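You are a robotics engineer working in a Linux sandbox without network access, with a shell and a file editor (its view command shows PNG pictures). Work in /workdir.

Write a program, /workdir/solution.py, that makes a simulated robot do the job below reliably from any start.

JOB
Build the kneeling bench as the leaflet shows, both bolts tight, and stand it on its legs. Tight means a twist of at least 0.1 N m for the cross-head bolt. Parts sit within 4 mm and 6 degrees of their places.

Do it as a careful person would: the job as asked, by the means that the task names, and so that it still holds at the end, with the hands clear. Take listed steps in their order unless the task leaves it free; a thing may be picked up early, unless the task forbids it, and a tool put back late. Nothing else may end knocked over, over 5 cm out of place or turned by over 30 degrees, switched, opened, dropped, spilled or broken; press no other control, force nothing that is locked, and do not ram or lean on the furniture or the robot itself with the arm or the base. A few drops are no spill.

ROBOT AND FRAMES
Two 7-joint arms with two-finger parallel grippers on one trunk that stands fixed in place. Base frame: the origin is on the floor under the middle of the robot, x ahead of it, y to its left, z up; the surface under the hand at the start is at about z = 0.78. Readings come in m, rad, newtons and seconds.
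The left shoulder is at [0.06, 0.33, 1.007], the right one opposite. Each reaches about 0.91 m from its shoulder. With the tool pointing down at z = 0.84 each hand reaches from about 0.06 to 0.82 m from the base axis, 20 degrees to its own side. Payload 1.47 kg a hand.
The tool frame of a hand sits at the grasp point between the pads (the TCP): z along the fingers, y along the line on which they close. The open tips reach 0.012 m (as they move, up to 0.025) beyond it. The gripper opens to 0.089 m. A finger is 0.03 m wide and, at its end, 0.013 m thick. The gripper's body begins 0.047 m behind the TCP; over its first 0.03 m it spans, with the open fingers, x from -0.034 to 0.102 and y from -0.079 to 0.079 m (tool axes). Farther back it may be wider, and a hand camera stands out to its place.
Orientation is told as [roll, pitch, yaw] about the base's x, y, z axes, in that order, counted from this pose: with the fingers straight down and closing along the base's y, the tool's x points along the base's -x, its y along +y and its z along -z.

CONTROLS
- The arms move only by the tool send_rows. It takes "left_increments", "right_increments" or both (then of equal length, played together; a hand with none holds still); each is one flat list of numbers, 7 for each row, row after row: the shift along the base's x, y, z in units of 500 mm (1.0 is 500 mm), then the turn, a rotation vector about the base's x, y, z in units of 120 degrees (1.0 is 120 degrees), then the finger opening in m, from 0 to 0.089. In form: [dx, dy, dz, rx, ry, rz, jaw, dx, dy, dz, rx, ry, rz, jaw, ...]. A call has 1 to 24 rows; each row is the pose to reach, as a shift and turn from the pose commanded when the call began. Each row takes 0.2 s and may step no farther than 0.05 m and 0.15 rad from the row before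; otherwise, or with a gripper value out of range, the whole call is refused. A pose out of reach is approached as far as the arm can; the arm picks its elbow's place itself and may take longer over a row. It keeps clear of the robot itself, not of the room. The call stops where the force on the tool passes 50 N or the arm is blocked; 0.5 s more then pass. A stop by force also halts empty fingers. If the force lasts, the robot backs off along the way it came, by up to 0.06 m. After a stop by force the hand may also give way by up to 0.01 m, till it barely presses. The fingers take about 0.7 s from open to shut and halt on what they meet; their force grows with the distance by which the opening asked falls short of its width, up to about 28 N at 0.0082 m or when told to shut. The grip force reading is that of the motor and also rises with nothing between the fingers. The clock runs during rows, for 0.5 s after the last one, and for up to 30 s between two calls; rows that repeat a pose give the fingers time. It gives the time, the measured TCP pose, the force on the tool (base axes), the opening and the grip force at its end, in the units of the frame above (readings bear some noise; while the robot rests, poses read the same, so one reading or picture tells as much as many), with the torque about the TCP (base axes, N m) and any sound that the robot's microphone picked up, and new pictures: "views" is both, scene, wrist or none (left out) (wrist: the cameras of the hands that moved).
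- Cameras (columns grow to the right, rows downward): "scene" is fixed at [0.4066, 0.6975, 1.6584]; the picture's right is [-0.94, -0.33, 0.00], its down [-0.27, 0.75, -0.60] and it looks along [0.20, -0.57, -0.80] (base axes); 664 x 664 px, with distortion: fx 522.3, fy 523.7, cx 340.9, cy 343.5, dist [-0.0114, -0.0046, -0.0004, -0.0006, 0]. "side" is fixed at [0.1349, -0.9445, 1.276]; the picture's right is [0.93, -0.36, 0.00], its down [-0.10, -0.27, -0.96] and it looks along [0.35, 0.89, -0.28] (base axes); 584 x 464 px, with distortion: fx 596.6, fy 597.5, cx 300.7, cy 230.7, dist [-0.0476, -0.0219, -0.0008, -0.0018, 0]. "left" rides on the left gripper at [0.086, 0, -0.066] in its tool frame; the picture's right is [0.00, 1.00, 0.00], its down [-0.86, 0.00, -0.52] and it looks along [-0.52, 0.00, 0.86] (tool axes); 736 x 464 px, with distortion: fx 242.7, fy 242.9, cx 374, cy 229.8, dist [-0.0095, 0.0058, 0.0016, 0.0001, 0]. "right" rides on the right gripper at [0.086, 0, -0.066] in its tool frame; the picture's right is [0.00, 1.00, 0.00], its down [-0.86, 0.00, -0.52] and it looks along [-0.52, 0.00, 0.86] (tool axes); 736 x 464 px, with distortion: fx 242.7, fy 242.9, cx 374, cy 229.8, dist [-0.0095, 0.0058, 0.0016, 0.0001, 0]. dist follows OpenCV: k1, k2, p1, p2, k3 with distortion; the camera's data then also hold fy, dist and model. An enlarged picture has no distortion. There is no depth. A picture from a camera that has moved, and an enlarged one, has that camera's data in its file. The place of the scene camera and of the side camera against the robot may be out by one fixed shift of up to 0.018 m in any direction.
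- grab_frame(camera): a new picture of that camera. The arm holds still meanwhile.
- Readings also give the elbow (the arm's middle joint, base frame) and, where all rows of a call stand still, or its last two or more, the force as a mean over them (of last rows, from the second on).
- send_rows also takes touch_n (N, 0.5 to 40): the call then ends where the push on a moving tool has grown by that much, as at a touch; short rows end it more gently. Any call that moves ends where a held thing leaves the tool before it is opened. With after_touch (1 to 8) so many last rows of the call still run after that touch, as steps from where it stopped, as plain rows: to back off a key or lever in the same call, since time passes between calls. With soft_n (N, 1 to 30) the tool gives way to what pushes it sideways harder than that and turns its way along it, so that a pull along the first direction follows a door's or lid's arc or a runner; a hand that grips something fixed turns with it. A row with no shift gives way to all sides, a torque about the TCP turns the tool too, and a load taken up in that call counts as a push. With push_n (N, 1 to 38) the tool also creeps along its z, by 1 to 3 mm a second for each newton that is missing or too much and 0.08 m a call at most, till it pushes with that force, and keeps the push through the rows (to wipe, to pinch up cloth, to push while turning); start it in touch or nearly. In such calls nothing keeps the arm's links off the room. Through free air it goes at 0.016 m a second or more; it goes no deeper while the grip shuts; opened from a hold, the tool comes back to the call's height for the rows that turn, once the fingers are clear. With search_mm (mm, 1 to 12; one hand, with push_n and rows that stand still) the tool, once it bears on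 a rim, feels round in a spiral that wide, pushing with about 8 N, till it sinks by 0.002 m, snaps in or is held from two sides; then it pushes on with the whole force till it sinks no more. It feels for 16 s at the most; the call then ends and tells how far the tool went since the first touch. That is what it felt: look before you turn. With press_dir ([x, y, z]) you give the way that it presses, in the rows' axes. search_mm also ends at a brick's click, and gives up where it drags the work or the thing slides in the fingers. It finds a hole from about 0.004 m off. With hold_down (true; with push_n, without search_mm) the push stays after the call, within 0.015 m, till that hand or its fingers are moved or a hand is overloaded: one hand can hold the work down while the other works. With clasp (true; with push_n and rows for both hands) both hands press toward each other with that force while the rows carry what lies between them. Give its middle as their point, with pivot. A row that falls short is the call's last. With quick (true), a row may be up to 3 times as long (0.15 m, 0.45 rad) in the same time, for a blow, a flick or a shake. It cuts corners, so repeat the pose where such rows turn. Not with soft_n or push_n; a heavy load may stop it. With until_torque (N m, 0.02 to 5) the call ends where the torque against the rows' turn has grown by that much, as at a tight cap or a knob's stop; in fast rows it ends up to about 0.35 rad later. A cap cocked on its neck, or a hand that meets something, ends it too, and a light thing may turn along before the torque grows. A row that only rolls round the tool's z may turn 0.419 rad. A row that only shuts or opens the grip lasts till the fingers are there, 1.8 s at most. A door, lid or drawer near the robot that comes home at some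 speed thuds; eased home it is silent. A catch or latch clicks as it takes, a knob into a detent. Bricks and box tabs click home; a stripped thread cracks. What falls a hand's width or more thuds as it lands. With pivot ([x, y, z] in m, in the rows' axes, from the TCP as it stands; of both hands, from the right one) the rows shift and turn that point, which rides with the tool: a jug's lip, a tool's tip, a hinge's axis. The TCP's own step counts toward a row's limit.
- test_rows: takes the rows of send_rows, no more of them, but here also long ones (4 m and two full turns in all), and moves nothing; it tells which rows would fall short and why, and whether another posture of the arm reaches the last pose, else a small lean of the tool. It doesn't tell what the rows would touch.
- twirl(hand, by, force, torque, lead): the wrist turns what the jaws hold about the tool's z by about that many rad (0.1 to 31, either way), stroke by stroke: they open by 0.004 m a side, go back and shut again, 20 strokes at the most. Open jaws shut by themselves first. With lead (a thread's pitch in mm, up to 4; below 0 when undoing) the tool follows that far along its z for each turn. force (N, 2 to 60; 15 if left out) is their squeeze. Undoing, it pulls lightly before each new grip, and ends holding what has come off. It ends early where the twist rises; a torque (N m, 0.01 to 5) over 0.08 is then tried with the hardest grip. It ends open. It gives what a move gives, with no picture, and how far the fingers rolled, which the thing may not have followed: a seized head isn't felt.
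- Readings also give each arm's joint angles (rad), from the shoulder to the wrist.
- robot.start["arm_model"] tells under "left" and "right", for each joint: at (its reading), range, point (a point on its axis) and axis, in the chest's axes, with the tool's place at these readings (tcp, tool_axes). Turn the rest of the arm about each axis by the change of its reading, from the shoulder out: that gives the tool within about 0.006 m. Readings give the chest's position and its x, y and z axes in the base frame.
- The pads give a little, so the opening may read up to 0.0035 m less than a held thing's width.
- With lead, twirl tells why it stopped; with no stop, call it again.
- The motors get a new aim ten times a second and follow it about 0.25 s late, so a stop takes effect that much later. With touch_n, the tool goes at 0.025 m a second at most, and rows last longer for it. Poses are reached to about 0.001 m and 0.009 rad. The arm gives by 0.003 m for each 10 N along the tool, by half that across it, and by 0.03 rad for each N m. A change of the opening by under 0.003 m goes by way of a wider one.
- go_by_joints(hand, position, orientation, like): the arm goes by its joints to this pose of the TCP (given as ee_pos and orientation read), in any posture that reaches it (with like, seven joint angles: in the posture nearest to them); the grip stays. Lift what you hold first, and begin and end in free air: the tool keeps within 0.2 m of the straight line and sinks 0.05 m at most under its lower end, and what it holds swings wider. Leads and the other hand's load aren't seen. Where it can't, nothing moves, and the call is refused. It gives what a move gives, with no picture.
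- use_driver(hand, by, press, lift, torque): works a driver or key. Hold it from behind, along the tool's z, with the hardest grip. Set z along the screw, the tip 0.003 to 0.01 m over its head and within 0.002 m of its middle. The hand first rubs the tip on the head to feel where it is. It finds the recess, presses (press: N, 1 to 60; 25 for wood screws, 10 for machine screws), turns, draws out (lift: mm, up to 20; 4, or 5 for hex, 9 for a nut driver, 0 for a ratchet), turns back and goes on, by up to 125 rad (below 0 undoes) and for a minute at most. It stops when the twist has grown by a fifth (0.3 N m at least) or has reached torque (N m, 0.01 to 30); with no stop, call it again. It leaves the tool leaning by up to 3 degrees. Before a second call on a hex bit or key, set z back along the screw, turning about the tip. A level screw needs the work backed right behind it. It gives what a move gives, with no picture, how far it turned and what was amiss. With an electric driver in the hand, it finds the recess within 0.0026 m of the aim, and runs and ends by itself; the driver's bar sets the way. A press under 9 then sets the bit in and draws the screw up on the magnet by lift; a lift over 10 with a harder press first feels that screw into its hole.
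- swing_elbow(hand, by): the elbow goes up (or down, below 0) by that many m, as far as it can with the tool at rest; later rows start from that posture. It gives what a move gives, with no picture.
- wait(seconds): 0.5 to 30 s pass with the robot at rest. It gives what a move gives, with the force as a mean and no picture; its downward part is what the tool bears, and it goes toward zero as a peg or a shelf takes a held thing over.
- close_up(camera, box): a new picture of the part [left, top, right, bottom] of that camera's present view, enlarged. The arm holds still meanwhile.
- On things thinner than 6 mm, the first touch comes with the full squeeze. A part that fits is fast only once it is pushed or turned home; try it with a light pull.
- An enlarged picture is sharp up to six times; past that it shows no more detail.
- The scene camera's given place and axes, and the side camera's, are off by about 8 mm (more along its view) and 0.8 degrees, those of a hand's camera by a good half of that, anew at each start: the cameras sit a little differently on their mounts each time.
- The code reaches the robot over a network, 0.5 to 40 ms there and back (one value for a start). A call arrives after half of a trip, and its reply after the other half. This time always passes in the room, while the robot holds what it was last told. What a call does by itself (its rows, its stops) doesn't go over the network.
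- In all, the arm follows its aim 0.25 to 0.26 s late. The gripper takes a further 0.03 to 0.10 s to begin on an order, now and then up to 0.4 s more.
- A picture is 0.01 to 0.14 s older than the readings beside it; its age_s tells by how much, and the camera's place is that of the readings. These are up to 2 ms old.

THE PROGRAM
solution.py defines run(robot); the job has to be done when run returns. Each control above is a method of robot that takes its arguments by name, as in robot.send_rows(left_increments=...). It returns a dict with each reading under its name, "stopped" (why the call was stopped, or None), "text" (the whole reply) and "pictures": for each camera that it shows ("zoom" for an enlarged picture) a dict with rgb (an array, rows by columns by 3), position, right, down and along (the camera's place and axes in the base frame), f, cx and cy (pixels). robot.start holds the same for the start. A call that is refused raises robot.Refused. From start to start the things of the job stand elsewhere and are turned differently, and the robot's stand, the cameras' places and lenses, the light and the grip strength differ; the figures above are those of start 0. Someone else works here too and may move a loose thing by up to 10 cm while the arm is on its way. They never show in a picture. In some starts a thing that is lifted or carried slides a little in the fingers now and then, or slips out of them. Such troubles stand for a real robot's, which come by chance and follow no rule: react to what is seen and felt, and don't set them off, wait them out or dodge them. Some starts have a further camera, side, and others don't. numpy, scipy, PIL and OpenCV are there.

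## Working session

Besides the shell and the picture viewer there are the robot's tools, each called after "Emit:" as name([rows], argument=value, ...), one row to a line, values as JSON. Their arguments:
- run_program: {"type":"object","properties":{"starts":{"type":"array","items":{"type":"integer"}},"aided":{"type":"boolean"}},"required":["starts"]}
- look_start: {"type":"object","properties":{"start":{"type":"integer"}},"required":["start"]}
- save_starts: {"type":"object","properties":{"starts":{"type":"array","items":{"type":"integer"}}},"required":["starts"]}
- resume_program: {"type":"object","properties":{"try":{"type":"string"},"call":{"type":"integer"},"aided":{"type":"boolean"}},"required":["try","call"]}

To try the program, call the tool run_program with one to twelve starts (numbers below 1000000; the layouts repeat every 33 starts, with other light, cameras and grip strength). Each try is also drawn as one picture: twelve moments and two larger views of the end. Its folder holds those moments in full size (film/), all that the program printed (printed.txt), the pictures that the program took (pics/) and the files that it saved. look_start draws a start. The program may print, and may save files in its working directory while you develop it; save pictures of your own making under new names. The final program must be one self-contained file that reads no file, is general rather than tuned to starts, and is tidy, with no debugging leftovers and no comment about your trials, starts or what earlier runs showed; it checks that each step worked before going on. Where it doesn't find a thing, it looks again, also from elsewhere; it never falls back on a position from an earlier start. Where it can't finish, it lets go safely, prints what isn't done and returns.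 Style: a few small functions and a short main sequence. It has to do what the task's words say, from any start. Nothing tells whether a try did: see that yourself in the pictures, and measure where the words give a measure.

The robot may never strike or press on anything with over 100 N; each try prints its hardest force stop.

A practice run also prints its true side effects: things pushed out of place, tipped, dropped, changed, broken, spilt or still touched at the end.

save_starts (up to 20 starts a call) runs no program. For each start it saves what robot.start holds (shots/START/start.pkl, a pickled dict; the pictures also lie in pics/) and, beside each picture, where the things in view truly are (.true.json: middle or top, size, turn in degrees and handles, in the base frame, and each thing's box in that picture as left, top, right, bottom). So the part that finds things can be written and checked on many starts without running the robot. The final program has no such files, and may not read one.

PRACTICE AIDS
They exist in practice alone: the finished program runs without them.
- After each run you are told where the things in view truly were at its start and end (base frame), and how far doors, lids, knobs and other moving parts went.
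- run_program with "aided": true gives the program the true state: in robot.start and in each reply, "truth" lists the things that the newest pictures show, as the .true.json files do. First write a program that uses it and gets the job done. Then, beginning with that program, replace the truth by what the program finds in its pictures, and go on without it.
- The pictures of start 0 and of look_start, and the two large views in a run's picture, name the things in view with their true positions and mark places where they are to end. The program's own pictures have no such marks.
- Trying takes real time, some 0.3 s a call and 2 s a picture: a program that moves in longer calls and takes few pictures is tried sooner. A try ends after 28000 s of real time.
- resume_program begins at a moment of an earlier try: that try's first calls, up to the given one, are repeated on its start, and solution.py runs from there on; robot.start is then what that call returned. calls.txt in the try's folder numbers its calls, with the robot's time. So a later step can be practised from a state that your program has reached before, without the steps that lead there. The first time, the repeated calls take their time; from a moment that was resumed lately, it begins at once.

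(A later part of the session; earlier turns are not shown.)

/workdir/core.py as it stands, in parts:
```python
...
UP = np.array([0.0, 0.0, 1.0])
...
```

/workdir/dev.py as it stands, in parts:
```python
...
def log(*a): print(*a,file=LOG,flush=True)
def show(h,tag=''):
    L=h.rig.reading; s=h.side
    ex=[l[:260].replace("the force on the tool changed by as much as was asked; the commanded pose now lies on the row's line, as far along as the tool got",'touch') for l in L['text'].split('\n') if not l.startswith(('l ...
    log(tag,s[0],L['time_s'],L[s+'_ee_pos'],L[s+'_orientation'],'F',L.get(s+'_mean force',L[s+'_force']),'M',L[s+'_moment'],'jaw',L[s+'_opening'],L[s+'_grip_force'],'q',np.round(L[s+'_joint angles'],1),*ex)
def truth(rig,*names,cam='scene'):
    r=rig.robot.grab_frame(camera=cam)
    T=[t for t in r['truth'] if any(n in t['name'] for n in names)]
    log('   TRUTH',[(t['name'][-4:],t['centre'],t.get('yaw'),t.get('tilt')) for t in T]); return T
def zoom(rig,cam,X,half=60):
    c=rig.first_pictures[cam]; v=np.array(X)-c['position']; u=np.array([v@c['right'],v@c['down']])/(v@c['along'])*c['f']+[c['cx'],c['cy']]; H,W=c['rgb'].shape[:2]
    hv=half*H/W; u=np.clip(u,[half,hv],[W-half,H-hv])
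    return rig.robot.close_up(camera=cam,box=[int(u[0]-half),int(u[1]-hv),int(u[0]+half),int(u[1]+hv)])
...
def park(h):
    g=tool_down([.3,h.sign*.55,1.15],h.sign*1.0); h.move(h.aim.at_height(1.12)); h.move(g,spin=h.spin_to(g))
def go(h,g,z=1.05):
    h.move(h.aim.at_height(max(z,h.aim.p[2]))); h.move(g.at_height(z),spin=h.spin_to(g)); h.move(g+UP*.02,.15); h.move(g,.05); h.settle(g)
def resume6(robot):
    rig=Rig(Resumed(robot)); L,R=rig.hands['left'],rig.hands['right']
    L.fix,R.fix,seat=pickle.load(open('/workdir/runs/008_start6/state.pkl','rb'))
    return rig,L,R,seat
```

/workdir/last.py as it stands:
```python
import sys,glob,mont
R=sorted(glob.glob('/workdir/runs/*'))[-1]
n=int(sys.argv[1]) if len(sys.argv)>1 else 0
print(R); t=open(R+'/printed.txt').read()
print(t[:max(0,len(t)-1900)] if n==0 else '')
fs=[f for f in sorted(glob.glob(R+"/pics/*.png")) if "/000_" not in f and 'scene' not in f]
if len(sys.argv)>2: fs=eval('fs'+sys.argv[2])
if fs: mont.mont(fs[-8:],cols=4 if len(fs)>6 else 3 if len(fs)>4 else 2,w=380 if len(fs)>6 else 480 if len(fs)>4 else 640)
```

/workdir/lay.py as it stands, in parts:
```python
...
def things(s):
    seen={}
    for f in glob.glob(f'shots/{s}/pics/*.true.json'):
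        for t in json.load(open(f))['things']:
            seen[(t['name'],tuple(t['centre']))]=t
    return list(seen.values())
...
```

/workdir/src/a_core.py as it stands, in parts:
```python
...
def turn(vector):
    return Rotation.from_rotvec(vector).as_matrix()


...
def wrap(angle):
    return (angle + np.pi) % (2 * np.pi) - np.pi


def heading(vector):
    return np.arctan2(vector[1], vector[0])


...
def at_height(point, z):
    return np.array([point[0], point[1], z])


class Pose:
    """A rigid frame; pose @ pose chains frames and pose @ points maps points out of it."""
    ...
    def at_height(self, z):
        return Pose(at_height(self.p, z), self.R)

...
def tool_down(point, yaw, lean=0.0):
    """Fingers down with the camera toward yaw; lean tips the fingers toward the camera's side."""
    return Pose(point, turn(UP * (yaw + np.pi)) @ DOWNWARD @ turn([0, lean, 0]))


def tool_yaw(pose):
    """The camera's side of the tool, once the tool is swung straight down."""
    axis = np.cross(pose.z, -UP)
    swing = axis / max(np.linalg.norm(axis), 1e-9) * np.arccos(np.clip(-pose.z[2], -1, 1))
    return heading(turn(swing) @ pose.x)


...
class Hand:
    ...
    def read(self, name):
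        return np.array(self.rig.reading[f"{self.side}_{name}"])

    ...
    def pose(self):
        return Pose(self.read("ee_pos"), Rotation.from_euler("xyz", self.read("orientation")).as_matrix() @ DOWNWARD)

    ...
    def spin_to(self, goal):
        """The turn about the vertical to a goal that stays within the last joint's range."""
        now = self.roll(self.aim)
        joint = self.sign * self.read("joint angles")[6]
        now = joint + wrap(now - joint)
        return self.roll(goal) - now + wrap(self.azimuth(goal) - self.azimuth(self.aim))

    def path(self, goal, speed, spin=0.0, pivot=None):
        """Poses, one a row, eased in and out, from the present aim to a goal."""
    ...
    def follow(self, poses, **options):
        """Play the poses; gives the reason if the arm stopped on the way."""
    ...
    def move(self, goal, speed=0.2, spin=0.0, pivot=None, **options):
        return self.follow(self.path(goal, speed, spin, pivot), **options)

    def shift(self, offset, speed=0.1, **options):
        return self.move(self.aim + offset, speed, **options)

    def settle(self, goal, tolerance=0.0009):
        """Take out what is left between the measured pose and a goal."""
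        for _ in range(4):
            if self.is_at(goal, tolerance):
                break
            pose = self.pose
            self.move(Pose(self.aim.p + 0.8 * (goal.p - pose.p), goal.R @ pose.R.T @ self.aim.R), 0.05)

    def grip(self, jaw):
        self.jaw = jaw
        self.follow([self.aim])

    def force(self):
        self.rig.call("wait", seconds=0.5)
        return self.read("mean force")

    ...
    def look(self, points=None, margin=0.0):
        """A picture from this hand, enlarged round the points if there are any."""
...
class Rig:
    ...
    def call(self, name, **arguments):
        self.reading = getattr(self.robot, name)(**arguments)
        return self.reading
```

View /workdir/pics/m.png

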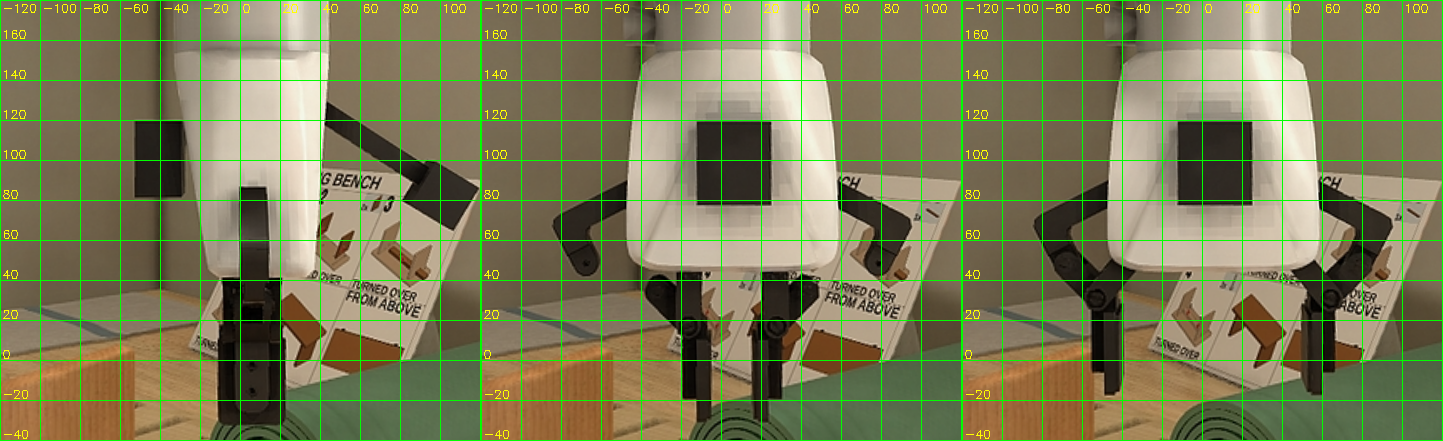

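```bash
cd /workdir && cat >> dev.py <<'E'
def roll(h,angle,step=.4,**o):
    n=int(np.ceil(abs(angle)/step)); a=h.aim
    return h.follow([a@Pose(R=turn(UP*angle*(k+1)/n)) for k in range(n)],**o)
def moment(h,n=6):
    M=[];F=[]
    for _ in range(n): F.append(h.force()); M.append(h.read('moment'))
    return np.mean(F,0),np.mean(M,0)
E
cat > solution.py <<'E'
import sys; sys.path.insert(0,'/workdir')
from dev import *
def run(robot):
    rig,L,R,seat=resume6(robot)
    ax=seat.x; tp=lambda:truth(rig,'bolt')
    H=seat@[-.085,0,.028]; R.jaw=.02
    for k in range(4):
        R.shift(-UP*.0006,.02); log(R.pose.p,R.force())
        if R.force()[2]>2: break
    g=R.aim
    for k in range(3):
        R.grip(0); show(R,'grip'); log(moment(R)); R.look(H,.02)
        for j in range(14):
            s=roll(R,.2,.1); log(j,moment(R,4),R.opening,R.pose.p[2],s, [t['yaw'] for t in rig.robot.grab_frame(camera='scene')['truth'] if 'bolt' in t['name']])
            if s: break
        R.grip(.02); R.look(H,.02); tp()
        R.move(g.at_height(g.p[2]+.001),spin=R.spin_to(g)); R.move(g,.02)
        if s or k: break
E
```

```text
(no output)
```

Emit:
resume_program(try="runs/013_start6", call=265, aided=true)

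```text
start 6: the program ran to its end; ended at 454 s after 136 calls; force stops 0; side effects: kb bolt0 is still touched; picture: runs/014_start6/film.png
truly, at the start (base frame, m): bench seat middle [0.366, 0.062, 0.79], turned -93.0 degrees; bench leg middle [0.576, 0.197, 0.881], turned -85.0 degrees; bench leg middle [0.582, 0.127, 0.881], turned 95.0 degrees; locking bar middle [0.634, 0.339, 0.789], turned 1.0 degrees; cross-head bolt middle [0.508, 0.0, 0.799], turned 33.0 degrees; cross-head bolt middle [0.651, 0.294, 0.799], turned 29.0 degrees; electric cross screwdriver middle [0.36, 0.415, 0.939], turned 1.0 degrees; cross screwdriver middle [0.443, 0.417, 0.881], turned 1.0 degrees; way bar (green end pushed in: it drives in; red: o middle [0.36, 0.411, 0.888], slid to 0.005 (shut -0.005, open 0.005); electric cross screwdriver shaft middle [0.359, 0.416, 0.835], turned to 0.0 degrees (shut 0.0, open 360.0); tool block middle [0.402, 0.417, 0.815], turned 1.0 degrees; leg holder middle [0.581, 0.137, 0.795], turned -85.0 degrees
truly, at the end (base frame, m): bench seat middle [0.44, -0.015, 0.79], turned 173.0 degrees; bench leg middle [0.599, -0.036, 0.875], turned 173.0 degrees; bench leg middle [0.282, 0.006, 0.875], turned 172.0 degrees; locking bar middle [0.441, -0.016, 0.819], turned 172.0 degrees; cross-head bolt middle [0.356, -0.004, 0.813], turned 120.0 degrees; cross-head bolt middle [0.662, 0.275, 0.784], turned 29.0 degrees; electric cross screwdriver middle [0.36, 0.415, 0.939], turned 1.0 degrees; way bar (green end pushed in: it drives in; red: o middle [0.36, 0.411, 0.888], slid to 0.005 (shut -0.005, open 0.005); cross screwdriver middle [0.443, 0.417, 0.881], turned 1.0 degrees; electric cross screwdriver shaft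 middle [0.359, 0.416, 0.835], turned to 0.0 degrees (shut 0.0, open 360.0); tool block middle [0.402, 0.417, 0.815], turned 1.0 degrees; leg holder middle [0.754, 0.058, 0.795], turned -100.0 degrees; flaxseed eye pillow middle [0.576, -0.375, 0.792]; left prop table drawer middle [0.622, 0.288, 0.663], slid to 0.0 (shut 0.0, open 0.705)
truly, parts that move: way bar (green end pushed in: it drives in; red: o slides from -5 (shut) to 5 (open) mm: 5 at the start, 5 to 5 on the way, 5 at the end; electric cross screwdriver shaft turns from 0 (shut) to 360 (open) degrees: 0 at the start, 0 to 0 on the way, 0 at the end; left prop table drawer slides from 0 (shut) to 705 (open) mm: 0 at the start, 0 to 0 on the way, 0 at the end
```

```bash
cd /workdir && cat $(ls -d runs/* | tail -1)/log.txt | sed 's/ q \[[^]]*\]//; s/, (.bolt., \[0.662.*//; s/array//g' | cut -c1-230
```

```text
[ 0.3605 -0.0223  0.853 ] [ 0.76  0.18 -0.11]
[ 0.3603 -0.0224  0.8528] [2.7  0.   2.08]
[ 0.3602 -0.0224  0.8528] [ 2.3  -1.31  4.53]
grip r 343.4 [0.3596, -0.0229, 0.8529] [-0.01, 0.002, 0.911] F [1.62, -2.65, 5.33] M [-0.33, -0.38, -0.4] jaw 0.0105 28.1
(([ 0.745 , -2.4233,  5.1667]), ([-0.28  , -0.3367, -0.4517]))
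0 (([ 3.1775, -2.0925,  4.6275]), ([-0.035, -0.07 ,  0.015])) 0.0105 0.8529 None [-131.0, 29.0]
1 (([ 2.8775, -1.8075,  4.795 ]), ([-0.045 , -0.045 , -0.0275])) 0.0105 0.8528 None [-131.0, 29.0]
2 (([ 1.675 , -1.6925,  5.6025]), ([-0.015, -0.015,  0.08 ])) 0.0105 0.8528 None [-131.0, 29.0]
3 (([ 2.2   , -1.98  ,  5.4175]), ([-0.04  , -0.035 ,  0.0475])) 0.0106 0.8529 None [-131.0, 29.0]
4 (([-0.015,  0.455,  4.975]), ([ 0.035,  0.015, -0.015])) 0.0106 0.8532 None [-131.0, 29.0]
5 (([-0.27  ,  1.435 ,  3.2625]), ([ 0.0175,  0.0275, -0.0025])) 0.0105 0.8532 None [-131.0, 29.0]
6 (([-0.685 ,  1.7425,  3.4875]), ([0.0125, 0.015 , 0.02  ])) 0.0105 0.8532 None [-131.0, 29.0]
7 (([ 0.095 , -1.1075,  6.49  ]), ([-0.0575,  0.085 ,  0.    ])) 0.0105 0.8532 None [-131.0, 29.0]
8 (([0.4825, 1.9675, 2.9575]), ([0.0225, 0.005 , 0.    ])) 0.0105 0.8528 None [-131.0, 29.0]
9 (([-0.3925, -0.425 ,  6.4525]), ([-0.0325,  0.08  , -0.0225])) 0.0105 0.8527 None [-131.0, 29.0]
10 (([-0.62  , -1.2125,  6.7975]), ([-0.0425, -0.0125,  0.095 ])) 0.0105 0.8527 None [-131.0, 29.0]
11 (([-0.42  ,  0.99  ,  6.1375]), ([-0.01  ,  0.0575,  0.025 ])) 0.0106 0.8528 None [-131.0, 29.0]
12 (([-1.54  , -0.9725,  7.2975]), ([-0.0075,  0.045 , -0.02  ])) 0.0106 0.8527 None [-131.0, 29.0]
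13 (([-0.8925, -0.9275,  7.41  ]), ([-0.0575,  0.0725,  0.015 ])) 0.0102 0.8527 None [-131.0, 29.0]
   TRUTH [('bolt', [0.36, -0.022, 0.813], -131.0, 0)
grip r 431.4 [0.3594, -0.0213, 0.8533] [0.028, 0.0, 0.951] F [-3.48, -0.8, 7.78] M [0.89, 0.27, 0.83] jaw 0.0103 27.8
(([-2.6733, -1.2233,  7.375 ]), ([0.285 , 0.6833, 0.8267]))
0 (([-1.3625,  2.1175,  4.8675]), ([0.9025, 0.6025, 1.21  ])) 0.0103 0.8534 None [123.0, 29.0]
1 (([0.    , 0.1125, 0.005 ]), ([ 0.0075,  0.0025, -0.0025])) 0.0002 0.8524 stopped in row 2 (right hand): the held thing left the tool; the commanded pose is now the measured one [120.0, 29.0]
   TRUTH [('bolt', [0.356, -0.004, 0.813], 120.0, 0)
```

```bash
cd /workdir && cat > solution.py <<'E'
import sys; sys.path.insert(0,'/workdir')
from dev import *
def run(robot):
    rig,L,R,seat=resume6(robot)
    ax=seat.x
    tp=lambda:[(t['centre'],t['yaw']) for t in rig.robot.grab_frame(camera='scene')['truth'] if 'bolt' in t['name'] and t['centre'][2]>.8]
    H=seat@[-.085,0,.028]; R.jaw=.02
    g=tool_down(H+UP*(.0245+.002),heading(ax)+1.3); R.move(g,.03,spin=R.spin_to(g)); R.settle(g)
    def back():
        R.grip(.02); a=tool_down(g.p,heading(ax)+1.3); d=wrap(tool_yaw(a)-tool_yaw(R.pose)-1.3)+1.3
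        R.aim=R.pose; roll(R,-d); R.move(g,.03)
    for k in range(12):
        R.grip(0); s=roll(R,2.6,until_torque=.12); 
        if s: show(R,'early')
        back()
    log(tp())
    tq=.12
    for k in range(9):
        R.follow([R.aim]*5,push_n=3); show(R,'push'); R.grip(0); show(R,'grip')
        try: s=roll(R,2.6,.15,until_torque=tq,push_n=3)
        except robot.Refused as e: log(e); s=roll(R,2.6,.15,until_torque=tq)
        show(R,f'roll {tq}'); log(tp())
        if s and 'left the tool' in s: break
        if s: tq+=.04
        elif tq>.13: break
        back()
    R.grip(.02); R.look(H,.02); R.shift(UP*.2); park(R)
    D=np.array([.443,.417,.976])
    d=tool_down(D-UP*.03,0); L.jaw=.05; go(L,d,1.1); L.look(); L.grip(0); show(L,'driver'); L.shift(UP*.2,.1)
    T=truth(rig,'cross screwdriver')
    a=tool_down(H+UP*(.004+.16+.006),-1.2); L.move(a.at_height(1.15),spin=L.spin_to(a)); L.move(a,.1); L.settle(a); L.look(H,.03); T=truth(rig,'cross screwdriver'); zoom(rig,'side',H+UP*.03,50)
    for tq in (.1,.15,.2,.3,.5):
        rig.call('use_driver',hand='left',by=3.,press=10.,lift=4.,torque=tq); show(L,f'drv {tq}'); log(tp()); L.aim=L.pose
        L.shift(UP*.008,.03); L.move(a,.05,spin=L.spin_to(a))
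E
```

```text
(no output)
```

Emit:
resume_program(try="runs/012_start6", call=178, aided=true)

```text
start 6: the program ran to its end; ended at 607 s after 138 calls; force stops 0; side effects: kb tools pz is still touched; picture: runs/015_start6/film.png
truly, at the start (base frame, m): bench seat middle [0.366, 0.062, 0.79], turned -93.0 degrees; bench leg middle [0.576, 0.197, 0.881], turned -85.0 degrees; bench leg middle [0.582, 0.127, 0.881], turned 95.0 degrees; locking bar middle [0.634, 0.339, 0.789], turned 1.0 degrees; cross-head bolt middle [0.508, 0.0, 0.799], turned 33.0 degrees; cross-head bolt middle [0.651, 0.294, 0.799], turned 29.0 degrees; electric cross screwdriver middle [0.36, 0.415, 0.939], turned 1.0 degrees; cross screwdriver middle [0.443, 0.417, 0.881], turned 1.0 degrees; way bar (green end pushed in: it drives in; red: o middle [0.36, 0.411, 0.888], slid to 0.005 (shut -0.005, open 0.005); electric cross screwdriver shaft middle [0.359, 0.416, 0.835], turned to 0.0 degrees (shut 0.0, open 360.0); tool block middle [0.402, 0.417, 0.815], turned 1.0 degrees; leg holder middle [0.581, 0.137, 0.795], turned -85.0 degrees
truly, at the end (base frame, m): bench seat middle [0.365, 0.062, 0.79], turned -93.0 degrees; bench leg middle [0.375, 0.221, 0.875], turned -93.0 degrees; bench leg middle [0.356, -0.098, 0.875], turned -94.0 degrees; locking bar middle [0.366, 0.06, 0.819], turned -94.0 degrees; cross-head bolt middle [0.36, -0.023, 0.812], turned 152.0 degrees; cross-head bolt middle [0.662, 0.275, 0.784], turned 29.0 degrees; cross screwdriver middle [0.361, -0.022, 0.933], turned -68.0 degrees; leg holder middle [0.581, 0.137, 0.795], turned -85.0 degrees; electric cross screwdriver middle [0.36, 0.415, 0.939], turned 1.0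 degrees; way bar (green end pushed in: it drives in; red: o middle [0.36, 0.411, 0.888], slid to 0.005 (shut -0.005, open 0.005)
truly, parts that move: way bar (green end pushed in: it drives in; red: o slides from -5 (shut) to 5 (open) mm: 5 at the start, 5 to 5 on the way, 5 at the end; electric cross screwdriver shaft turns from 0 (shut) to 360 (open) degrees: 0 at the start, 0 to 0 on the way, 0 at the end; left prop table drawer slides from 0 (shut) to 705 (open) mm: 0 at the start, 0 to 0 on the way, 0 at the end
```

```bash
cd /workdir && cat $(ls -d runs/* | tail -1)/log.txt | sed 's/ q \[[^]]*\]//; s/array//g' | cut -c1-420
```

```text
[([0.361, -0.023, 0.813], -166.0)]
push r 327.8 [0.3611, -0.0223, 0.8531] [0.0, 0.0, -0.333] F [-0.54, -0.62, 2.32] M [-0.01, 0.01, 0.01] jaw 0.0197 0.5
grip r 328.7 [0.3611, -0.0225, 0.8531] [0.0, 0.0, -0.332] F [-0.69, -1.12, 2.88] M [0.0, 0.01, -0.05] jaw 0.0106 28.0
roll 0.12 r 332.8 [0.3606, -0.0225, 0.853] [0.0, 0.0, -2.936] F [-0.7, -0.5, 3.3] M [0.0, 0.05, 0.02] jaw 0.0106 28.1
[([0.361, -0.023, 0.813], 41.0)]
push r 338.1 [0.361, -0.0227, 0.8531] [0.0, 0.0, -0.321] F [-0.65, -0.57, 2.99] M [0.04, 0.03, 0.02] jaw 0.0205 0.3
grip r 339.2 [0.3611, -0.0225, 0.853] [0.0, 0.0, -0.321] F [-0.13, 0.01, 2.31] M [-0.02, 0.03, 0.01] jaw 0.0102 27.7
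roll 0.12 r 343.4 [0.3608, -0.0226, 0.8531] [-0.007, -0.002, -2.925] F [-2.6, 1.1, 2.9] M [0.0, 0.02, 0.06] jaw 0.0102 27.6
[([0.361, -0.023, 0.813], -102.0)]
push r 349.0 [0.3613, -0.0233, 0.8533] [0.003, 0.002, -0.328] F [-0.54, -0.27, 2.34] M [-0.11, 0.02, -0.02] jaw 0.0204 0.2
grip r 349.9 [0.3615, -0.0233, 0.8532] [0.001, 0.002, -0.328] F [-0.17, -0.43, 2.2] M [-0.08, 0.0, 0.0] jaw 0.0105 27.6
roll 0.12 r 353.1 [0.3608, -0.023, 0.8531] [0.002, 0.005, -1.482] F [0.6, 0.1, 0.0] M [0.03, 0.06, -0.06] jaw 0.0105 28.1 stopped in row 9 (right hand): the torque grew by the amount asked; the commanded pose is now the measured one
[([0.361, -0.023, 0.812], -150.0)]
push r 357.5 [0.3611, -0.0227, 0.853] [0.0, 0.0, -0.33] F [-1.07, -0.56, 2.33] M [0.05, 0.02, 0.03] jaw 0.0202 0.1
grip r 358.6 [0.361, -0.0231, 0.8529] [0.0, 0.0, -0.33] F [-1.44, -1.56, 2.74] M [-0.09, 0.0, 0.01] jaw 0.0108 28.1
roll 0.16 r 364.4 [0.3611, -0.023, 0.8529] [0.002, 0.003, -2.925] F [-1.3, -0.8, 5.3] M [0.03, -0.01, 0.02] jaw 0.0106 27.9
[([0.361, -0.023, 0.812], -161.0)]
driver l 381.1 [0.4432, 0.4169, 0.9458] [-0.002, -0.002, 3.14] F [0.11, 0.05, 0.07] M [-0.01, -0.02, 0.01] jaw 0.0271 27.9
   TRUTH [('iver', [0.443, 0.417, 1.082], 1.0, 1), ('iver', [0.36, 0.415, 0.939], 1.0, 0), ('haft', [0.359, 0.416, 0.835], None, None)]
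   TRUTH [('iver', [0.361, -0.022, 0.933], -68.0, 1), ('iver', [0.36, 0.415, 0.939], 1.0, 0)]
drv 0.1 l 456.1 [0.3668, -0.0091, 0.9914] [-0.009, 0.028, -0.045] F [0.4, 0.2, -0.4] M [-0.01, 0.01, -0.02] jaw 0.0268 27.7 turned: 1.937
[([0.361, -0.023, 0.812], -161.0)]
drv 0.15 l 522.9 [0.3709, -0.0184, 0.9921] [-0.002, 0.026, -0.051] F [0.0, 0.3, -0.3] M [-0.01, 0.0, 0.01] jaw 0.0268 28.2 turned: 1.937
[([0.36, -0.023, 0.812], -161.0)]
drv 0.2 l 555.5 [0.3601, -0.0193, 0.988] [0.002, 0.024, 1.648] F [-0.6, -0.4, 0.0] M [-0.01, 0.09, -0.01] jaw 0.0268 28.3 turned: 0.332 stopped: the twist has grown
[([0.36, -0.023, 0.812], -175.0)]
drv 0.3 l 578.1 [0.3596, -0.0192, 0.9882] [-0.007, 0.026, 1.389] F [0.5, 0.0, -0.6] M [0.02, -0.02, 0.01] jaw 0.0268 27.6 turned: 0.908 stopped: the twist has grown
[([0.36, -0.023, 0.812], 171.0)]
drv 0.5 l 601.5 [0.3607, -0.0194, 0.9879] [-0.011, 0.028, 0.988] F [-0.6, 0.4, 0.0] M [-0.01, 0.01, 0.04] jaw 0.0268 28.0 turned: 0.908 stopped: the twist has grown
[([0.36, -0.023, 0.812], 152.0)]
```

```bash
cd /workdir && python - <<'E'
from lay import things
for s in range(20):
    T=things(s); print(s,[(t['now'],t['axis']) for t in T if 'way' in t['name']],[(t['centre'],t.get('yaw'),t.get('tilt')) for t in T if t['name'] in('electric cross screwdriver','tool block')])
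E
cat > solution.py <<'E'
import sys; sys.path.insert(0,'/workdir')
from dev import *
def run(robot):
    rig,L,R,seat=resume6(robot)
    ax=seat.x
    tp=lambda:[(t['centre'],t['yaw'],t['tilt']) for t in rig.robot.grab_frame(camera='scene')['truth'] if ('bolt' in t['name'] and t['centre'][2]>.8) or t['name']=='electric cross screwdriver']
    H=seat@[-.085,0,.028]; R.jaw=.022
    R.shift(UP*.2); park(R)
    D=np.array([.36,.415,1.006])
    d=tool_down(D-UP*.03,np.radians(1-90)); L.jaw=.06; 
    L.move(d.at_height(1.12),spin=L.spin_to(d)); L.look(D-UP*.05,.08); zoom(rig,'scene',D-UP*.1,100); go(L,d,1.1); L.look(); L.grip(0); show(L,'driver'); d=L.pose; L.shift(UP*.01,.05); log(L.force()); L.shift(UP*.1,.1); L.look(); zoom(rig,'scene',D-UP*.1,100)
    L.shift(UP*.085,.1); log(tp())
    a=tool_down(H+UP*(.010+.19+.006),np.radians(-89)); L.move(a.at_height(1.17),spin=L.spin_to(a)); L.move(a,.1); L.settle(a); L.look(H,.03); log(tp()); zoom(rig,'scene',H+UP*.03,50)
    for k in range(2):
        rig.call('use_driver',hand='left',by=60.,press=10.,lift=4.,torque=.5); show(L,f'drv'); log(tp()); L.aim=L.pose
        L.shift(UP*.008,.03); L.look(H,.03); L.move(a+UP*-.005,.05,spin=L.spin_to(a))
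    L.move(a.at_height(1.17)); L.move(d.at_height(1.17),spin=L.spin_to(d)); L.move(d+UP*.075,.1); L.settle(d+UP*.075); L.look(); L.move(d+-UP*.003,.03,touch_n=6); show(L,'back'); L.grip(.06); L.shift(UP*.08); log(tp())
E
```

```text
0 [(0.005, [0.19, -0.98, -0.01])] [([0.438, 0.501, 0.939], 11.0, 0), ([0.48, 0.51, 0.815], 11.0, 0)]
1 [(0.005, [0.0, -1.0, -0.01])] [([0.352, 0.173, 0.939], 0.0, 0), ([0.394, 0.174, 0.815], 0.0, 0)]
2 [(0.005, [-0.38, -0.92, -0.01])] [([0.364, 0.414, 0.939], -23.0, 0), ([0.403, 0.399, 0.815], -22.0, 0)]
3 [(0.005, [-0.35, -0.94, -0.01])] [([0.432, 0.449, 0.939], -20.0, 0), ([0.472, 0.435, 0.815], -20.0, 0)]
4 [(0.005, [-0.12, -0.99, -0.01])] [([0.569, 0.432, 0.939], -7.0, 0), ([0.611, 0.428, 0.815], -7.0, 0)]
5 [(0.005, [0.57, -0.82, -0.02])] [([0.34, 0.349, 0.939], 35.0, 2), ([0.379, 0.352, 0.815], 2.0, 0)]
6 [(0.005, [0.01, -1.0, -0.01])] [([0.36, 0.415, 0.939], 1.0, 0), ([0.402, 0.417, 0.815], 1.0, 0)]
7 [(0.005, [0.25, -0.97, -0.01])] [([0.546, 0.469, 0.939], 15.0, 0), ([0.587, 0.481, 0.815], 15.0, 0)]
8 [(0.005, [-0.25, -0.97, -0.01])] [([0.338, 0.408, 0.939], -14.0, 0), ([0.379, 0.398, 0.815], -14.0, 0)]
9 [(0.005, [0.57, -0.82, -0.01])] [([0.436, 0.403, 0.939], 35.0, 0), ([0.47, 0.428, 0.815], 35.0, 0)]
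10 [(0.005, [0.38, -0.92, -0.01])] [([0.508, 0.44, 0.939], 22.0, 0), ([0.547, 0.457, 0.815], 22.0, 0)]
11 [(0.005, [0.04, -1.0, -0.01])] [([0.341, 0.514, 0.939], 2.0, 0), ([0.383, 0.517, 0.815], 2.0, 0)]
12 [(0.005, [0.33, -0.94, -0.01])] [([0.377, 0.381, 0.939], 19.0, 0), ([0.417, 0.396, 0.815], 19.0, 0)]
13 [(0.005, [0.57, -0.82, -0.01])] [([0.393, 0.455, 0.939], 35.0, 0), ([0.427, 0.48, 0.815], 35.0, 0)]
14 [(0.005, [-0.44, -0.9, -0.02])] [([0.334, 0.365, 0.939], -26.0, 1), ([0.372, 0.348, 0.815], -28.0, 0)]
15 [(0.005, [0.56, -0.83, -0.01])] [([0.372, 0.378, 0.939], 34.0, 0), ([0.407, 0.403, 0.815], 34.0, 0)]
16 [(0.005, [-0.18, -0.98, -0.01])] [([0.441, 0.519, 0.939], -10.0, 0)]
17 [(0.005, [0.16, -0.99, -0.01])] [([0.29, 0.184, 0.939], 9.0, 0), ([0.332, 0.192, 0.815], 9.0, 0)]
18 [(0.005, [0.34, -0.94, -0.01])] [([0.367, 0.344, 0.939], 20.0, 0), ([0.406, 0.36, 0.815], 20.0, 0)]
19 [] []
```

Emit:
resume_program(try="runs/012_start6", call=178, aided=true)

```text
start 6: the program ran to its end; ended at 392 s after 46 calls; force stops 0; side effects: none; picture: runs/016_start6/film.png
truly, at the start (base frame, m): bench seat middle [0.366, 0.062, 0.79], turned -93.0 degrees; bench leg middle [0.576, 0.197, 0.881], turned -85.0 degrees; bench leg middle [0.582, 0.127, 0.881], turned 95.0 degrees; locking bar middle [0.634, 0.339, 0.789], turned 1.0 degrees; cross-head bolt middle [0.508, 0.0, 0.799], turned 33.0 degrees; cross-head bolt middle [0.651, 0.294, 0.799], turned 29.0 degrees; electric cross screwdriver middle [0.36, 0.415, 0.939], turned 1.0 degrees; cross screwdriver middle [0.443, 0.417, 0.881], turned 1.0 degrees; way bar (green end pushed in: it drives in; red: o middle [0.36, 0.411, 0.888], slid to 0.005 (shut -0.005, open 0.005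); electric cross screwdriver shaft middle [0.359, 0.416, 0.835], turned to 0.0 degrees (shut 0.0, open 360.0); tool block middle [0.402, 0.417, 0.815], turned 1.0 degrees; leg holder middle [0.581, 0.137, 0.795], turned -85.0 degrees
truly, at the end (base frame, m): bench seat middle [0.365, 0.063, 0.79], turned -93.0 degrees; bench leg middle [0.375, 0.222, 0.875], turned -93.0 degrees; bench leg middle [0.356, -0.097, 0.875], turned -93.0 degrees; locking bar middle [0.366, 0.063, 0.819], turned -93.0 degrees; cross-head bolt middle [0.36, -0.022, 0.812], turned 171.0 degrees; cross-head bolt middle [0.662, 0.275, 0.784], turned 29.0 degrees; electric cross screwdriver middle [0.363, 0.414, 0.939], turned 0.0 degrees; way bar (green end pushed in: it drives in; red: o middle [0.361, 0.41, 0.888], slid to 0.005 (shut -0.005, open 0.005); cross screwdriver middle [0.446, 0.418, 0.881], turned 0.0 degrees; electric cross screwdriver shaft middle [0.36, 0.416, 0.835], turned to -15955.5 degrees (shut 0.0, open 360.0); tool block middle [0.402, 0.417, 0.815], turned 1.0 degrees; leg holder middle [0.581, 0.137, 0.795], turned -85.0 degrees
truly, parts that move: way bar (green end pushed in: it drives in; red: o slides from -5 (shut) to 5 (open) mm: 5 at the start, 5 to 5 on the way, 5 at the end; electric cross screwdriver shaft turns from 0 (shut) to 360 (open) degrees: 0 at the start, -15955.6 to 0.4 on the way, -15955.5 at the end; left prop table drawer slides from 0 (shut) to 705 (open) mm: 0 at the start, 0 to 0 on the way, 0 at the end
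```

```bash
cd /workdir && cat $(ls -d runs/* | tail -1)/log.txt | sed 's/ q \[[^]]*\]//; s/array//g' | cut -c1-420; python last.py 1 '[-10:-2]'
```

```text
driver l 249.4 [0.3599, 0.4154, 0.976] [0.001, 0.002, 1.584] F [0.09, 0.15, -0.03] M [-0.01, 0.0, 0.01] jaw 0.0418 27.9
[-0.15  0.28 -3.26]
[([0.361, -0.023, 0.818], 177.0, 0), ([0.36, 0.415, 1.133], 1.0, 0)]
[([0.361, -0.023, 0.818], 177.0, 0), ([0.361, -0.023, 0.997], 1.0, 0)]
drv l 314.6 [0.3602, -0.0238, 1.011] [-0.008, 0.009, 1.59] F [0.5, -1.0, -4.9] M [-0.07, -0.05, 0.01] jaw 0.0418 27.6 turned: 0.0 stopped: it turns freely and follows no thread
[([0.361, -0.023, 0.812], 173.0, 0), ([0.36, -0.024, 0.982], 1.0, 1)]
drv l 375.4 [0.3582, -0.0227, 1.0038] [-0.011, 0.014, 1.586] F [-1.2, 0.5, -2.9] M [-0.03, 0.01, -0.04] jaw 0.0418 28.5 turned: 0.0 stopped: it turns freely and follows no thread
[([0.36, -0.022, 0.812], 171.0, 0), ([0.359, -0.022, 0.983], 1.0, 1)]
back l 389.2 [0.3591, 0.4157, 0.9732] [0.0, 0.007, 1.587] F [0.4, -1.9, -4.3] M [-0.2, 0.0, 0.04] jaw 0.0418 27.6
[([0.36, -0.022, 0.812], 171.0, 0), ([0.363, 0.414, 0.939], 0.0, 2)]
/workdir/runs/016_start6
```

View /workdir/pics/m.png

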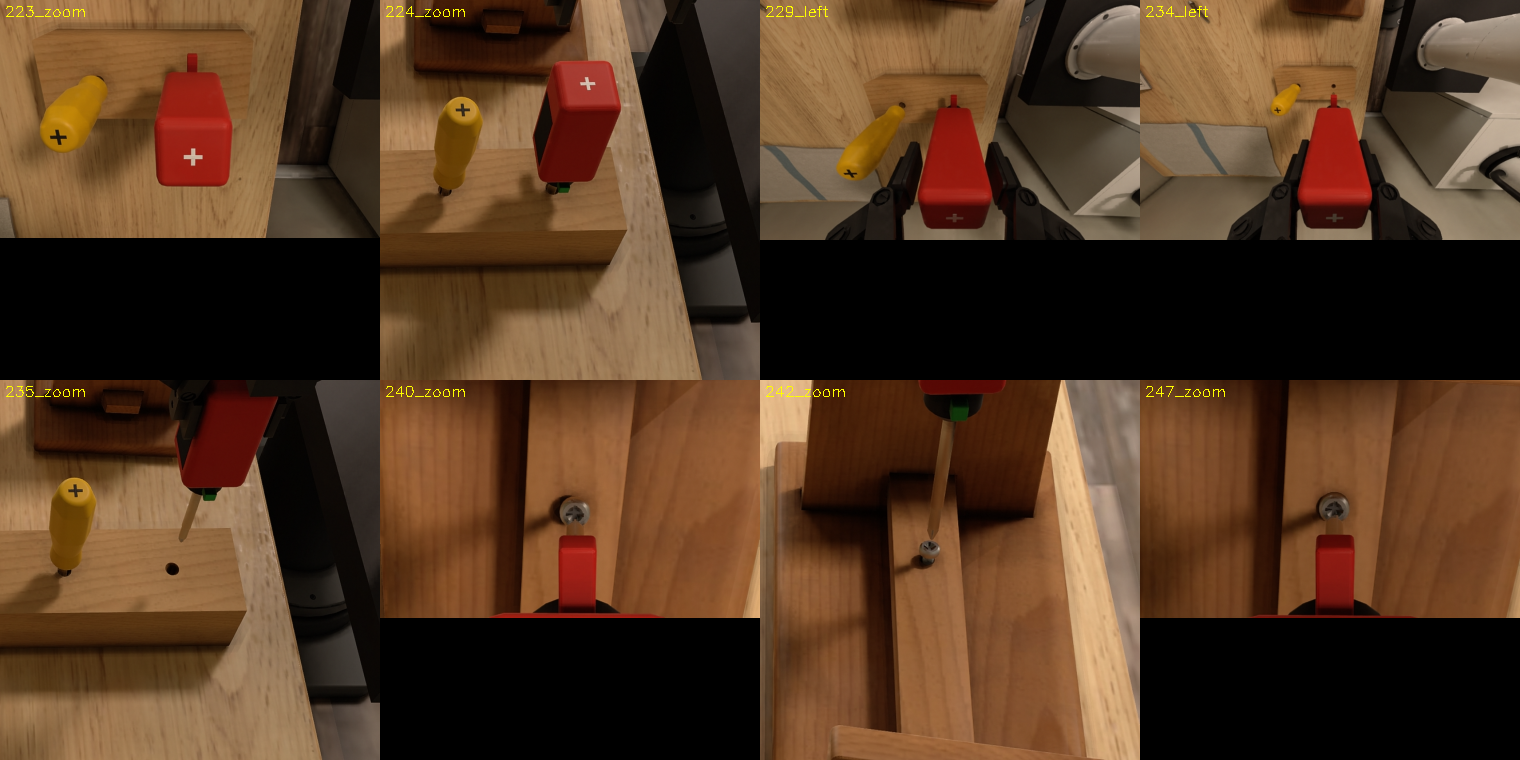

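```bash
cd /workdir && cat > solution.py <<'E'
import sys; sys.path.insert(0,'/workdir')
from dev import *
def run(robot):
    rig,L,R,seat=resume6(robot)
    ax=seat.x
    tp=lambda:[(t['centre'],t.get('yaw',t.get('now')),t.get('tilt')) for t in rig.robot.grab_frame(camera='scene')['truth'] if ('bolt' in t['name'] and t['centre'][2]>.8) or 'electric cross screwdriver' in t['name']]
    H=seat@[-.085,0,.028]; R.jaw=.022
    R.shift(UP*.2); park(R)
    D=np.array([.36,.415,1.006])
    d=tool_down(D-UP*.044,np.radians(1)); L.jaw=.06; 
    go(L,d,1.1); L.look(); L.grip(0); show(L,'driver'); d=L.pose; L.shift(UP*.2,.1); log(tp())
    a=tool_down(H+UP*(.010+.176+.006),np.radians(1)); L.move(a.at_height(1.17),spin=L.spin_to(a)); L.move(a,.1); L.settle(a); L.look(H,.03); log(tp()); zoom(rig,'scene',H+UP*.03,50)
    for tq,pr in ((.2,10.),(.25,12.),(.3,20.)):
        rig.call('use_driver',hand='left',by=60.,press=pr,lift=4.,torque=tq); show(L,f'drv'); log(tp()); L.aim=L.pose
        L.shift(UP*.008,.03); L.look(H,.03); L.move(a+UP*-.006,.05,spin=L.spin_to(a))
    L.move(a.at_height(1.17)); L.move(d.at_height(1.17),spin=L.spin_to(d)); L.move(d+UP*.075,.1); L.settle(d+UP*.075); L.look(D-UP*.156,.03); L.move(d+-UP*.01,.03,touch_n=6); show(L,'back'); L.grip(.06); L.shift(UP*.08); log(tp())
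E
```

```text
(no output)
```

Emit:
resume_program(try="runs/012_start6", call=178, aided=true)

```text
start 6: the program ran to its end; ended at 396 s after 46 calls; force stops 2, the hardest at 50 N; side effects: none; picture: runs/017_start6/film.png
truly, at the start (base frame, m): bench seat middle [0.366, 0.062, 0.79], turned -93.0 degrees; bench leg middle [0.576, 0.197, 0.881], turned -85.0 degrees; bench leg middle [0.582, 0.127, 0.881], turned 95.0 degrees; locking bar middle [0.634, 0.339, 0.789], turned 1.0 degrees; cross-head bolt middle [0.508, 0.0, 0.799], turned 33.0 degrees; cross-head bolt middle [0.651, 0.294, 0.799], turned 29.0 degrees; electric cross screwdriver middle [0.36, 0.415, 0.939], turned 1.0 degrees; cross screwdriver middle [0.443, 0.417, 0.881], turned 1.0 degrees; way bar (green end pushed in: it drives in; red: o middle [0.36, 0.411, 0.888], slid to 0.005 (shut -0.005, open 0.005); electric cross screwdriver shaft middle [0.359, 0.416, 0.835], turned to 0.0 degrees (shut 0.0, open 360.0); tool block middle [0.402, 0.417, 0.815], turned 1.0 degrees; leg holder middle [0.581, 0.137, 0.795], turned -85.0 degrees
truly, at the end (base frame, m): bench seat middle [0.364, 0.063, 0.79], turned -94.0 degrees; bench leg middle [0.374, 0.222, 0.875], turned -94.0 degrees; bench leg middle [0.354, -0.097, 0.875], turned -94.0 degrees; locking bar middle [0.365, 0.063, 0.819], turned -94.0 degrees; cross-head bolt middle [0.662, 0.275, 0.784], turned 29.0 degrees; electric cross screwdriver middle [0.361, 0.416, 0.939], turned 1.0 degrees; way bar (green end pushed in: it drives in; red: o middle [0.36, 0.411, 0.888], slid to 0.005 (shut -0.005, open 0.005); cross screwdriver middle [0.442, 0.417, 0.881], turned 1.0 degrees; electric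 cross screwdriver shaft middle [0.359, 0.416, 0.835], turned to -10811.4 degrees (shut 0.0, open 360.0); tool block middle [0.401, 0.416, 0.815], turned 1.0 degrees; leg holder middle [0.581, 0.137, 0.795], turned -85.0 degrees
truly, parts that move: way bar (green end pushed in: it drives in; red: o slides from -5 (shut) to 5 (open) mm: 5 at the start, 5 to 5 on the way, 5 at the end; electric cross screwdriver shaft turns from 0 (shut) to 360 (open) degrees: 0 at the start, -10811.4 to 0.1 on the way, -10811.4 at the end; left prop table drawer slides from 0 (shut) to 705 (open) mm: 0 at the start, 0 to 0 on the way, 0 at the end
```

```bash
cd /workdir && cat $(ls -d runs/* | tail -1)/log.txt | sed 's/ q \[[^]]*\]//; s/array//g' | cut -c1-420; python last.py 1 '[-6:]'
```

```text
driver l 246.6 [0.3594, 0.4154, 0.9622] [-0.003, 0.003, -3.121] F [-0.02, -0.08, 0.16] M [0.0, 0.02, 0.0] jaw 0.042 27.8
[([0.361, -0.023, 0.818], 177.0, 0), ([0.36, 0.415, 1.139], 1.0, 0), ([0.36, 0.416, 1.035], 0.1, None)]
[([0.361, -0.023, 0.818], 177.0, 0), ([0.36, -0.022, 0.996], 1.0, 0), ([0.359, -0.022, 0.892], 0.1, None)]
drv l 297.2 [0.3596, -0.0226, 1.0043] [0.0, 0.011, -3.122] F [0.4, -0.3, -3.1] M [-0.01, -0.01, 0.01] jaw 0.042 27.5 turned: 0.0 stopped: it turns freely and follows no thread
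[([0.361, -0.023, 0.812], -179.0, 0), ([0.359, -0.022, 0.984], 1.0, 0), ([0.36, -0.022, 0.88], -5501.1, None)]
drv l 352.6 [0.3619, -0.0214, 1.0041] [0.005, 0.0, -3.117] F [0.5, 0.0, -3.0] M [-0.02, 0.01, -0.03] jaw 0.042 28.1 stops so far: 1, the hardest at 50 N stopped: the force on the tool passed its limit at 50 N (the readings are from after the stop); the commanded pose is now the measured one turned: 0.0 stopped: it turns freely and follows no thread
[([0.36, -0.022, 0.812], 178.0, 0), ([0.361, -0.021, 0.984], 1.0, 1), ([0.36, -0.022, 0.88], -9737.8, None)]
drv l 377.4 [0.3601, -0.0224, 1.0035] [-0.005, 0.003, -3.124] F [0.5, 0.4, -3.4] M [-0.01, 0.0, -0.02] jaw 0.042 28.6 stops so far: 2, the hardest at 50 N stopped: the force on the tool passed its limit at 50 N (the readings are from after the stop); the commanded pose is now the measured one turned: 0.0
[([0.359, -0.022, 0.812], 178.0, 0), ([0.359, -0.022, 0.983], 1.0, 0), ([0.359, -0.022, 0.879], -10793.0, None)]
back l 393.5 [0.3598, 0.4161, 0.9596] [0.0, 0.002, -3.126] F [-0.4, 0.2, -1.9] M [-0.03, 0.0, 0.0] jaw 0.042 28.1 stops so far: 2, the hardest at 50 N stopped in row 17 (left hand): touch
[([0.359, -0.022, 0.812], 178.0, 0), ([0.361, 0.416, 0.939], 1.0, 1), ([0.359, 0.416, 0.835], -10811.4, None)]
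/workdir/runs/017_start6
```

View /workdir/pics/m.png

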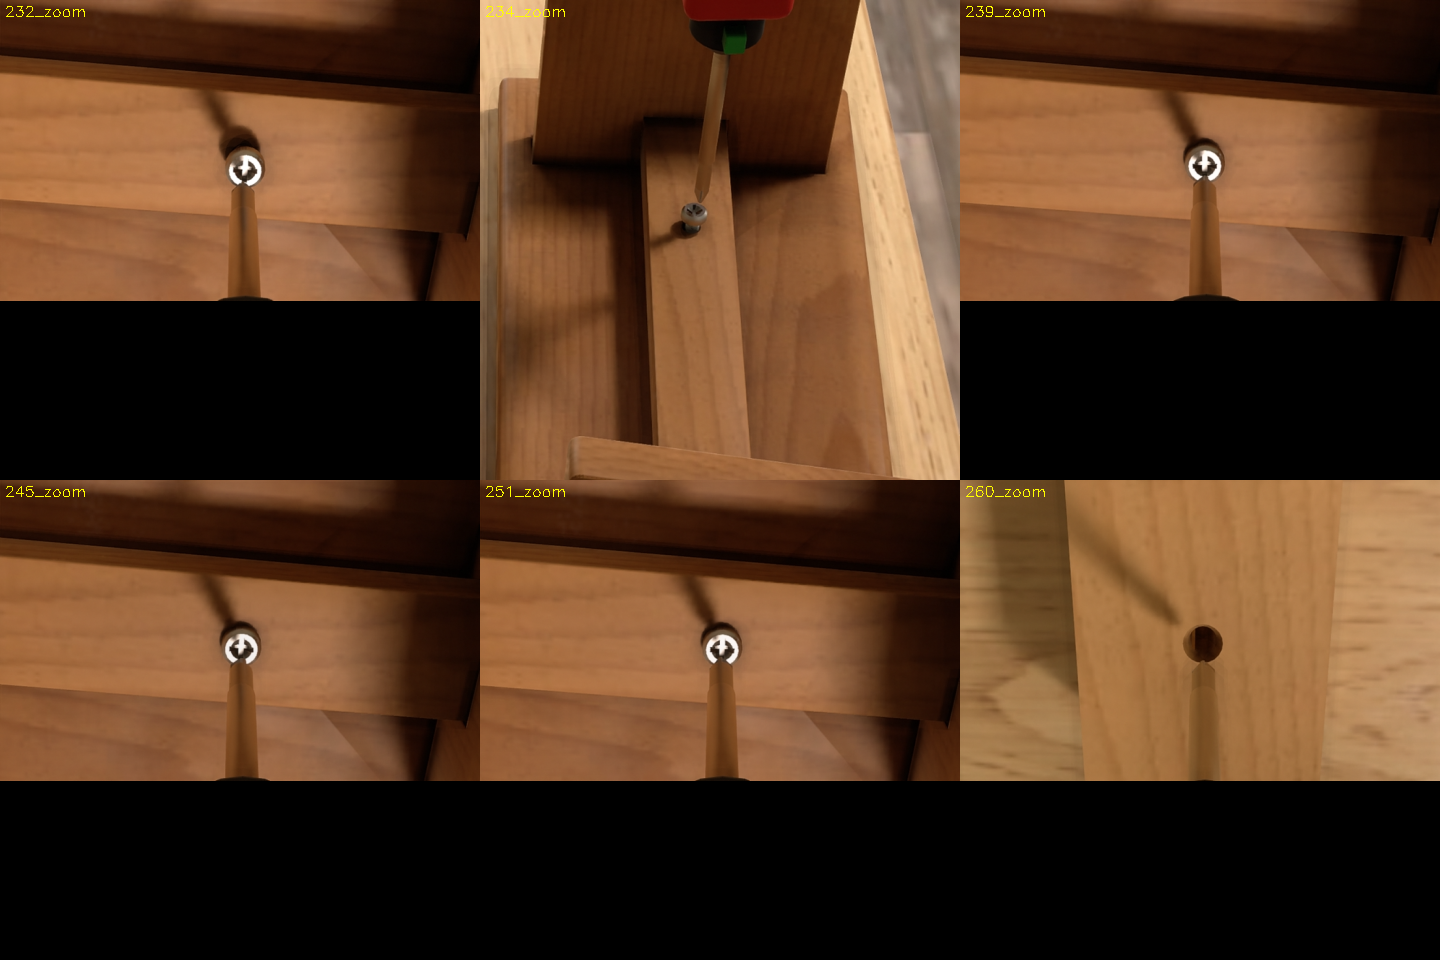

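```bash
cd /workdir && grep -n use_driver -B3 runs/017_start6/calls.txt | head -4; cat > solution.py <<'E'
import sys; sys.path.insert(0,'/workdir')
from dev import *
def run(robot):
    rig,L,R,seat=resume6(robot)
    tp=lambda:[(t['centre'][2],t.get('yaw',t.get('now'))) for t in rig.robot.grab_frame(camera='scene')['truth'] if ('bolt' in t['name'] and t['centre'][2]>.8) or 'electric cross screwdriver' in t['name']]
    L.jaw=0
    L.shift(-UP*.012,.02,touch_n=2); show(L,'touch'); log(tp())
    for p in (3,5,7,9,10,12):
        L.follow([L.aim]*6,push_n=p); show(L,f'push {p}'); log(tp())
    for k in range(8):
        s=L.follow([L.aim@Pose(R=turn(UP*.004*(j+1))) for j in range(15)],push_n=14,until_torque=.15); show(L,'run'); log(tp())
        if s and k>4: break
E
```

```text
195-195 255.5 s close_up
196-196 255.5 s grab_frame
197-197 255.6 s close_up
198:198 297.2 s use_driver
```

Emit:
resume_program(try="runs/017_start6", call=197, aided=true)

```text
start 6: the program ran to its end; ended at 288 s after 30 calls; force stops 3, the hardest at 50 N; side effects: kb tools power is still touched; picture: runs/018_start6/film.png
truly, at the start (base frame, m): bench seat middle [0.366, 0.062, 0.79], turned -93.0 degrees; bench leg middle [0.576, 0.197, 0.881], turned -85.0 degrees; bench leg middle [0.582, 0.127, 0.881], turned 95.0 degrees; locking bar middle [0.634, 0.339, 0.789], turned 1.0 degrees; cross-head bolt middle [0.508, 0.0, 0.799], turned 33.0 degrees; cross-head bolt middle [0.651, 0.294, 0.799], turned 29.0 degrees; electric cross screwdriver middle [0.36, 0.415, 0.939], turned 1.0 degrees; cross screwdriver middle [0.443, 0.417, 0.881], turned 1.0 degrees; way bar (green end pushed in: it drives in; red: o middle [0.36, 0.411, 0.888], slid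 to 0.005 (shut -0.005, open 0.005); electric cross screwdriver shaft middle [0.359, 0.416, 0.835], turned to 0.0 degrees (shut 0.0, open 360.0); tool block middle [0.402, 0.417, 0.815], turned 1.0 degrees; leg holder middle [0.581, 0.137, 0.795], turned -85.0 degrees
truly, at the end (base frame, m): bench seat middle [0.365, 0.062, 0.79], turned -93.0 degrees; bench leg middle [0.375, 0.222, 0.875], turned -93.0 degrees; bench leg middle [0.356, -0.098, 0.875], turned -93.0 degrees; locking bar middle [0.366, 0.062, 0.819], turned -93.0 degrees; cross-head bolt middle [0.36, -0.023, 0.812], turned 179.0 degrees; cross-head bolt middle [0.662, 0.275, 0.784], turned 29.0 degrees; electric cross screwdriver middle [0.361, -0.024, 0.982], turned -12.0 degrees; way bar (green end pushed in: it drives in; red: o middle [0.36, -0.028, 0.932], slid to 0.005 (shut -0.005, open 0.005); electric cross screwdriver shaft middle [0.361, -0.023, 0.879], turned to -6447.9 degrees (shut 0.0, open 360.0); leg holder middle [0.581, 0.137, 0.795], turned -85.0 degrees
truly, parts that move: way bar (green end pushed in: it drives in; red: o slides from -5 (shut) to 5 (open) mm: 5 at the start, 5 to 5 on the way, 5 at the end; electric cross screwdriver shaft turns from 0 (shut) to 360 (open) degrees: 0 at the start, -6447.9 to 0.1 on the way, -6447.9 at the end; left prop table drawer slides from 0 (shut) to 705 (open) mm: 0 at the start, 0 to 0 on the way, 0 at the end
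```

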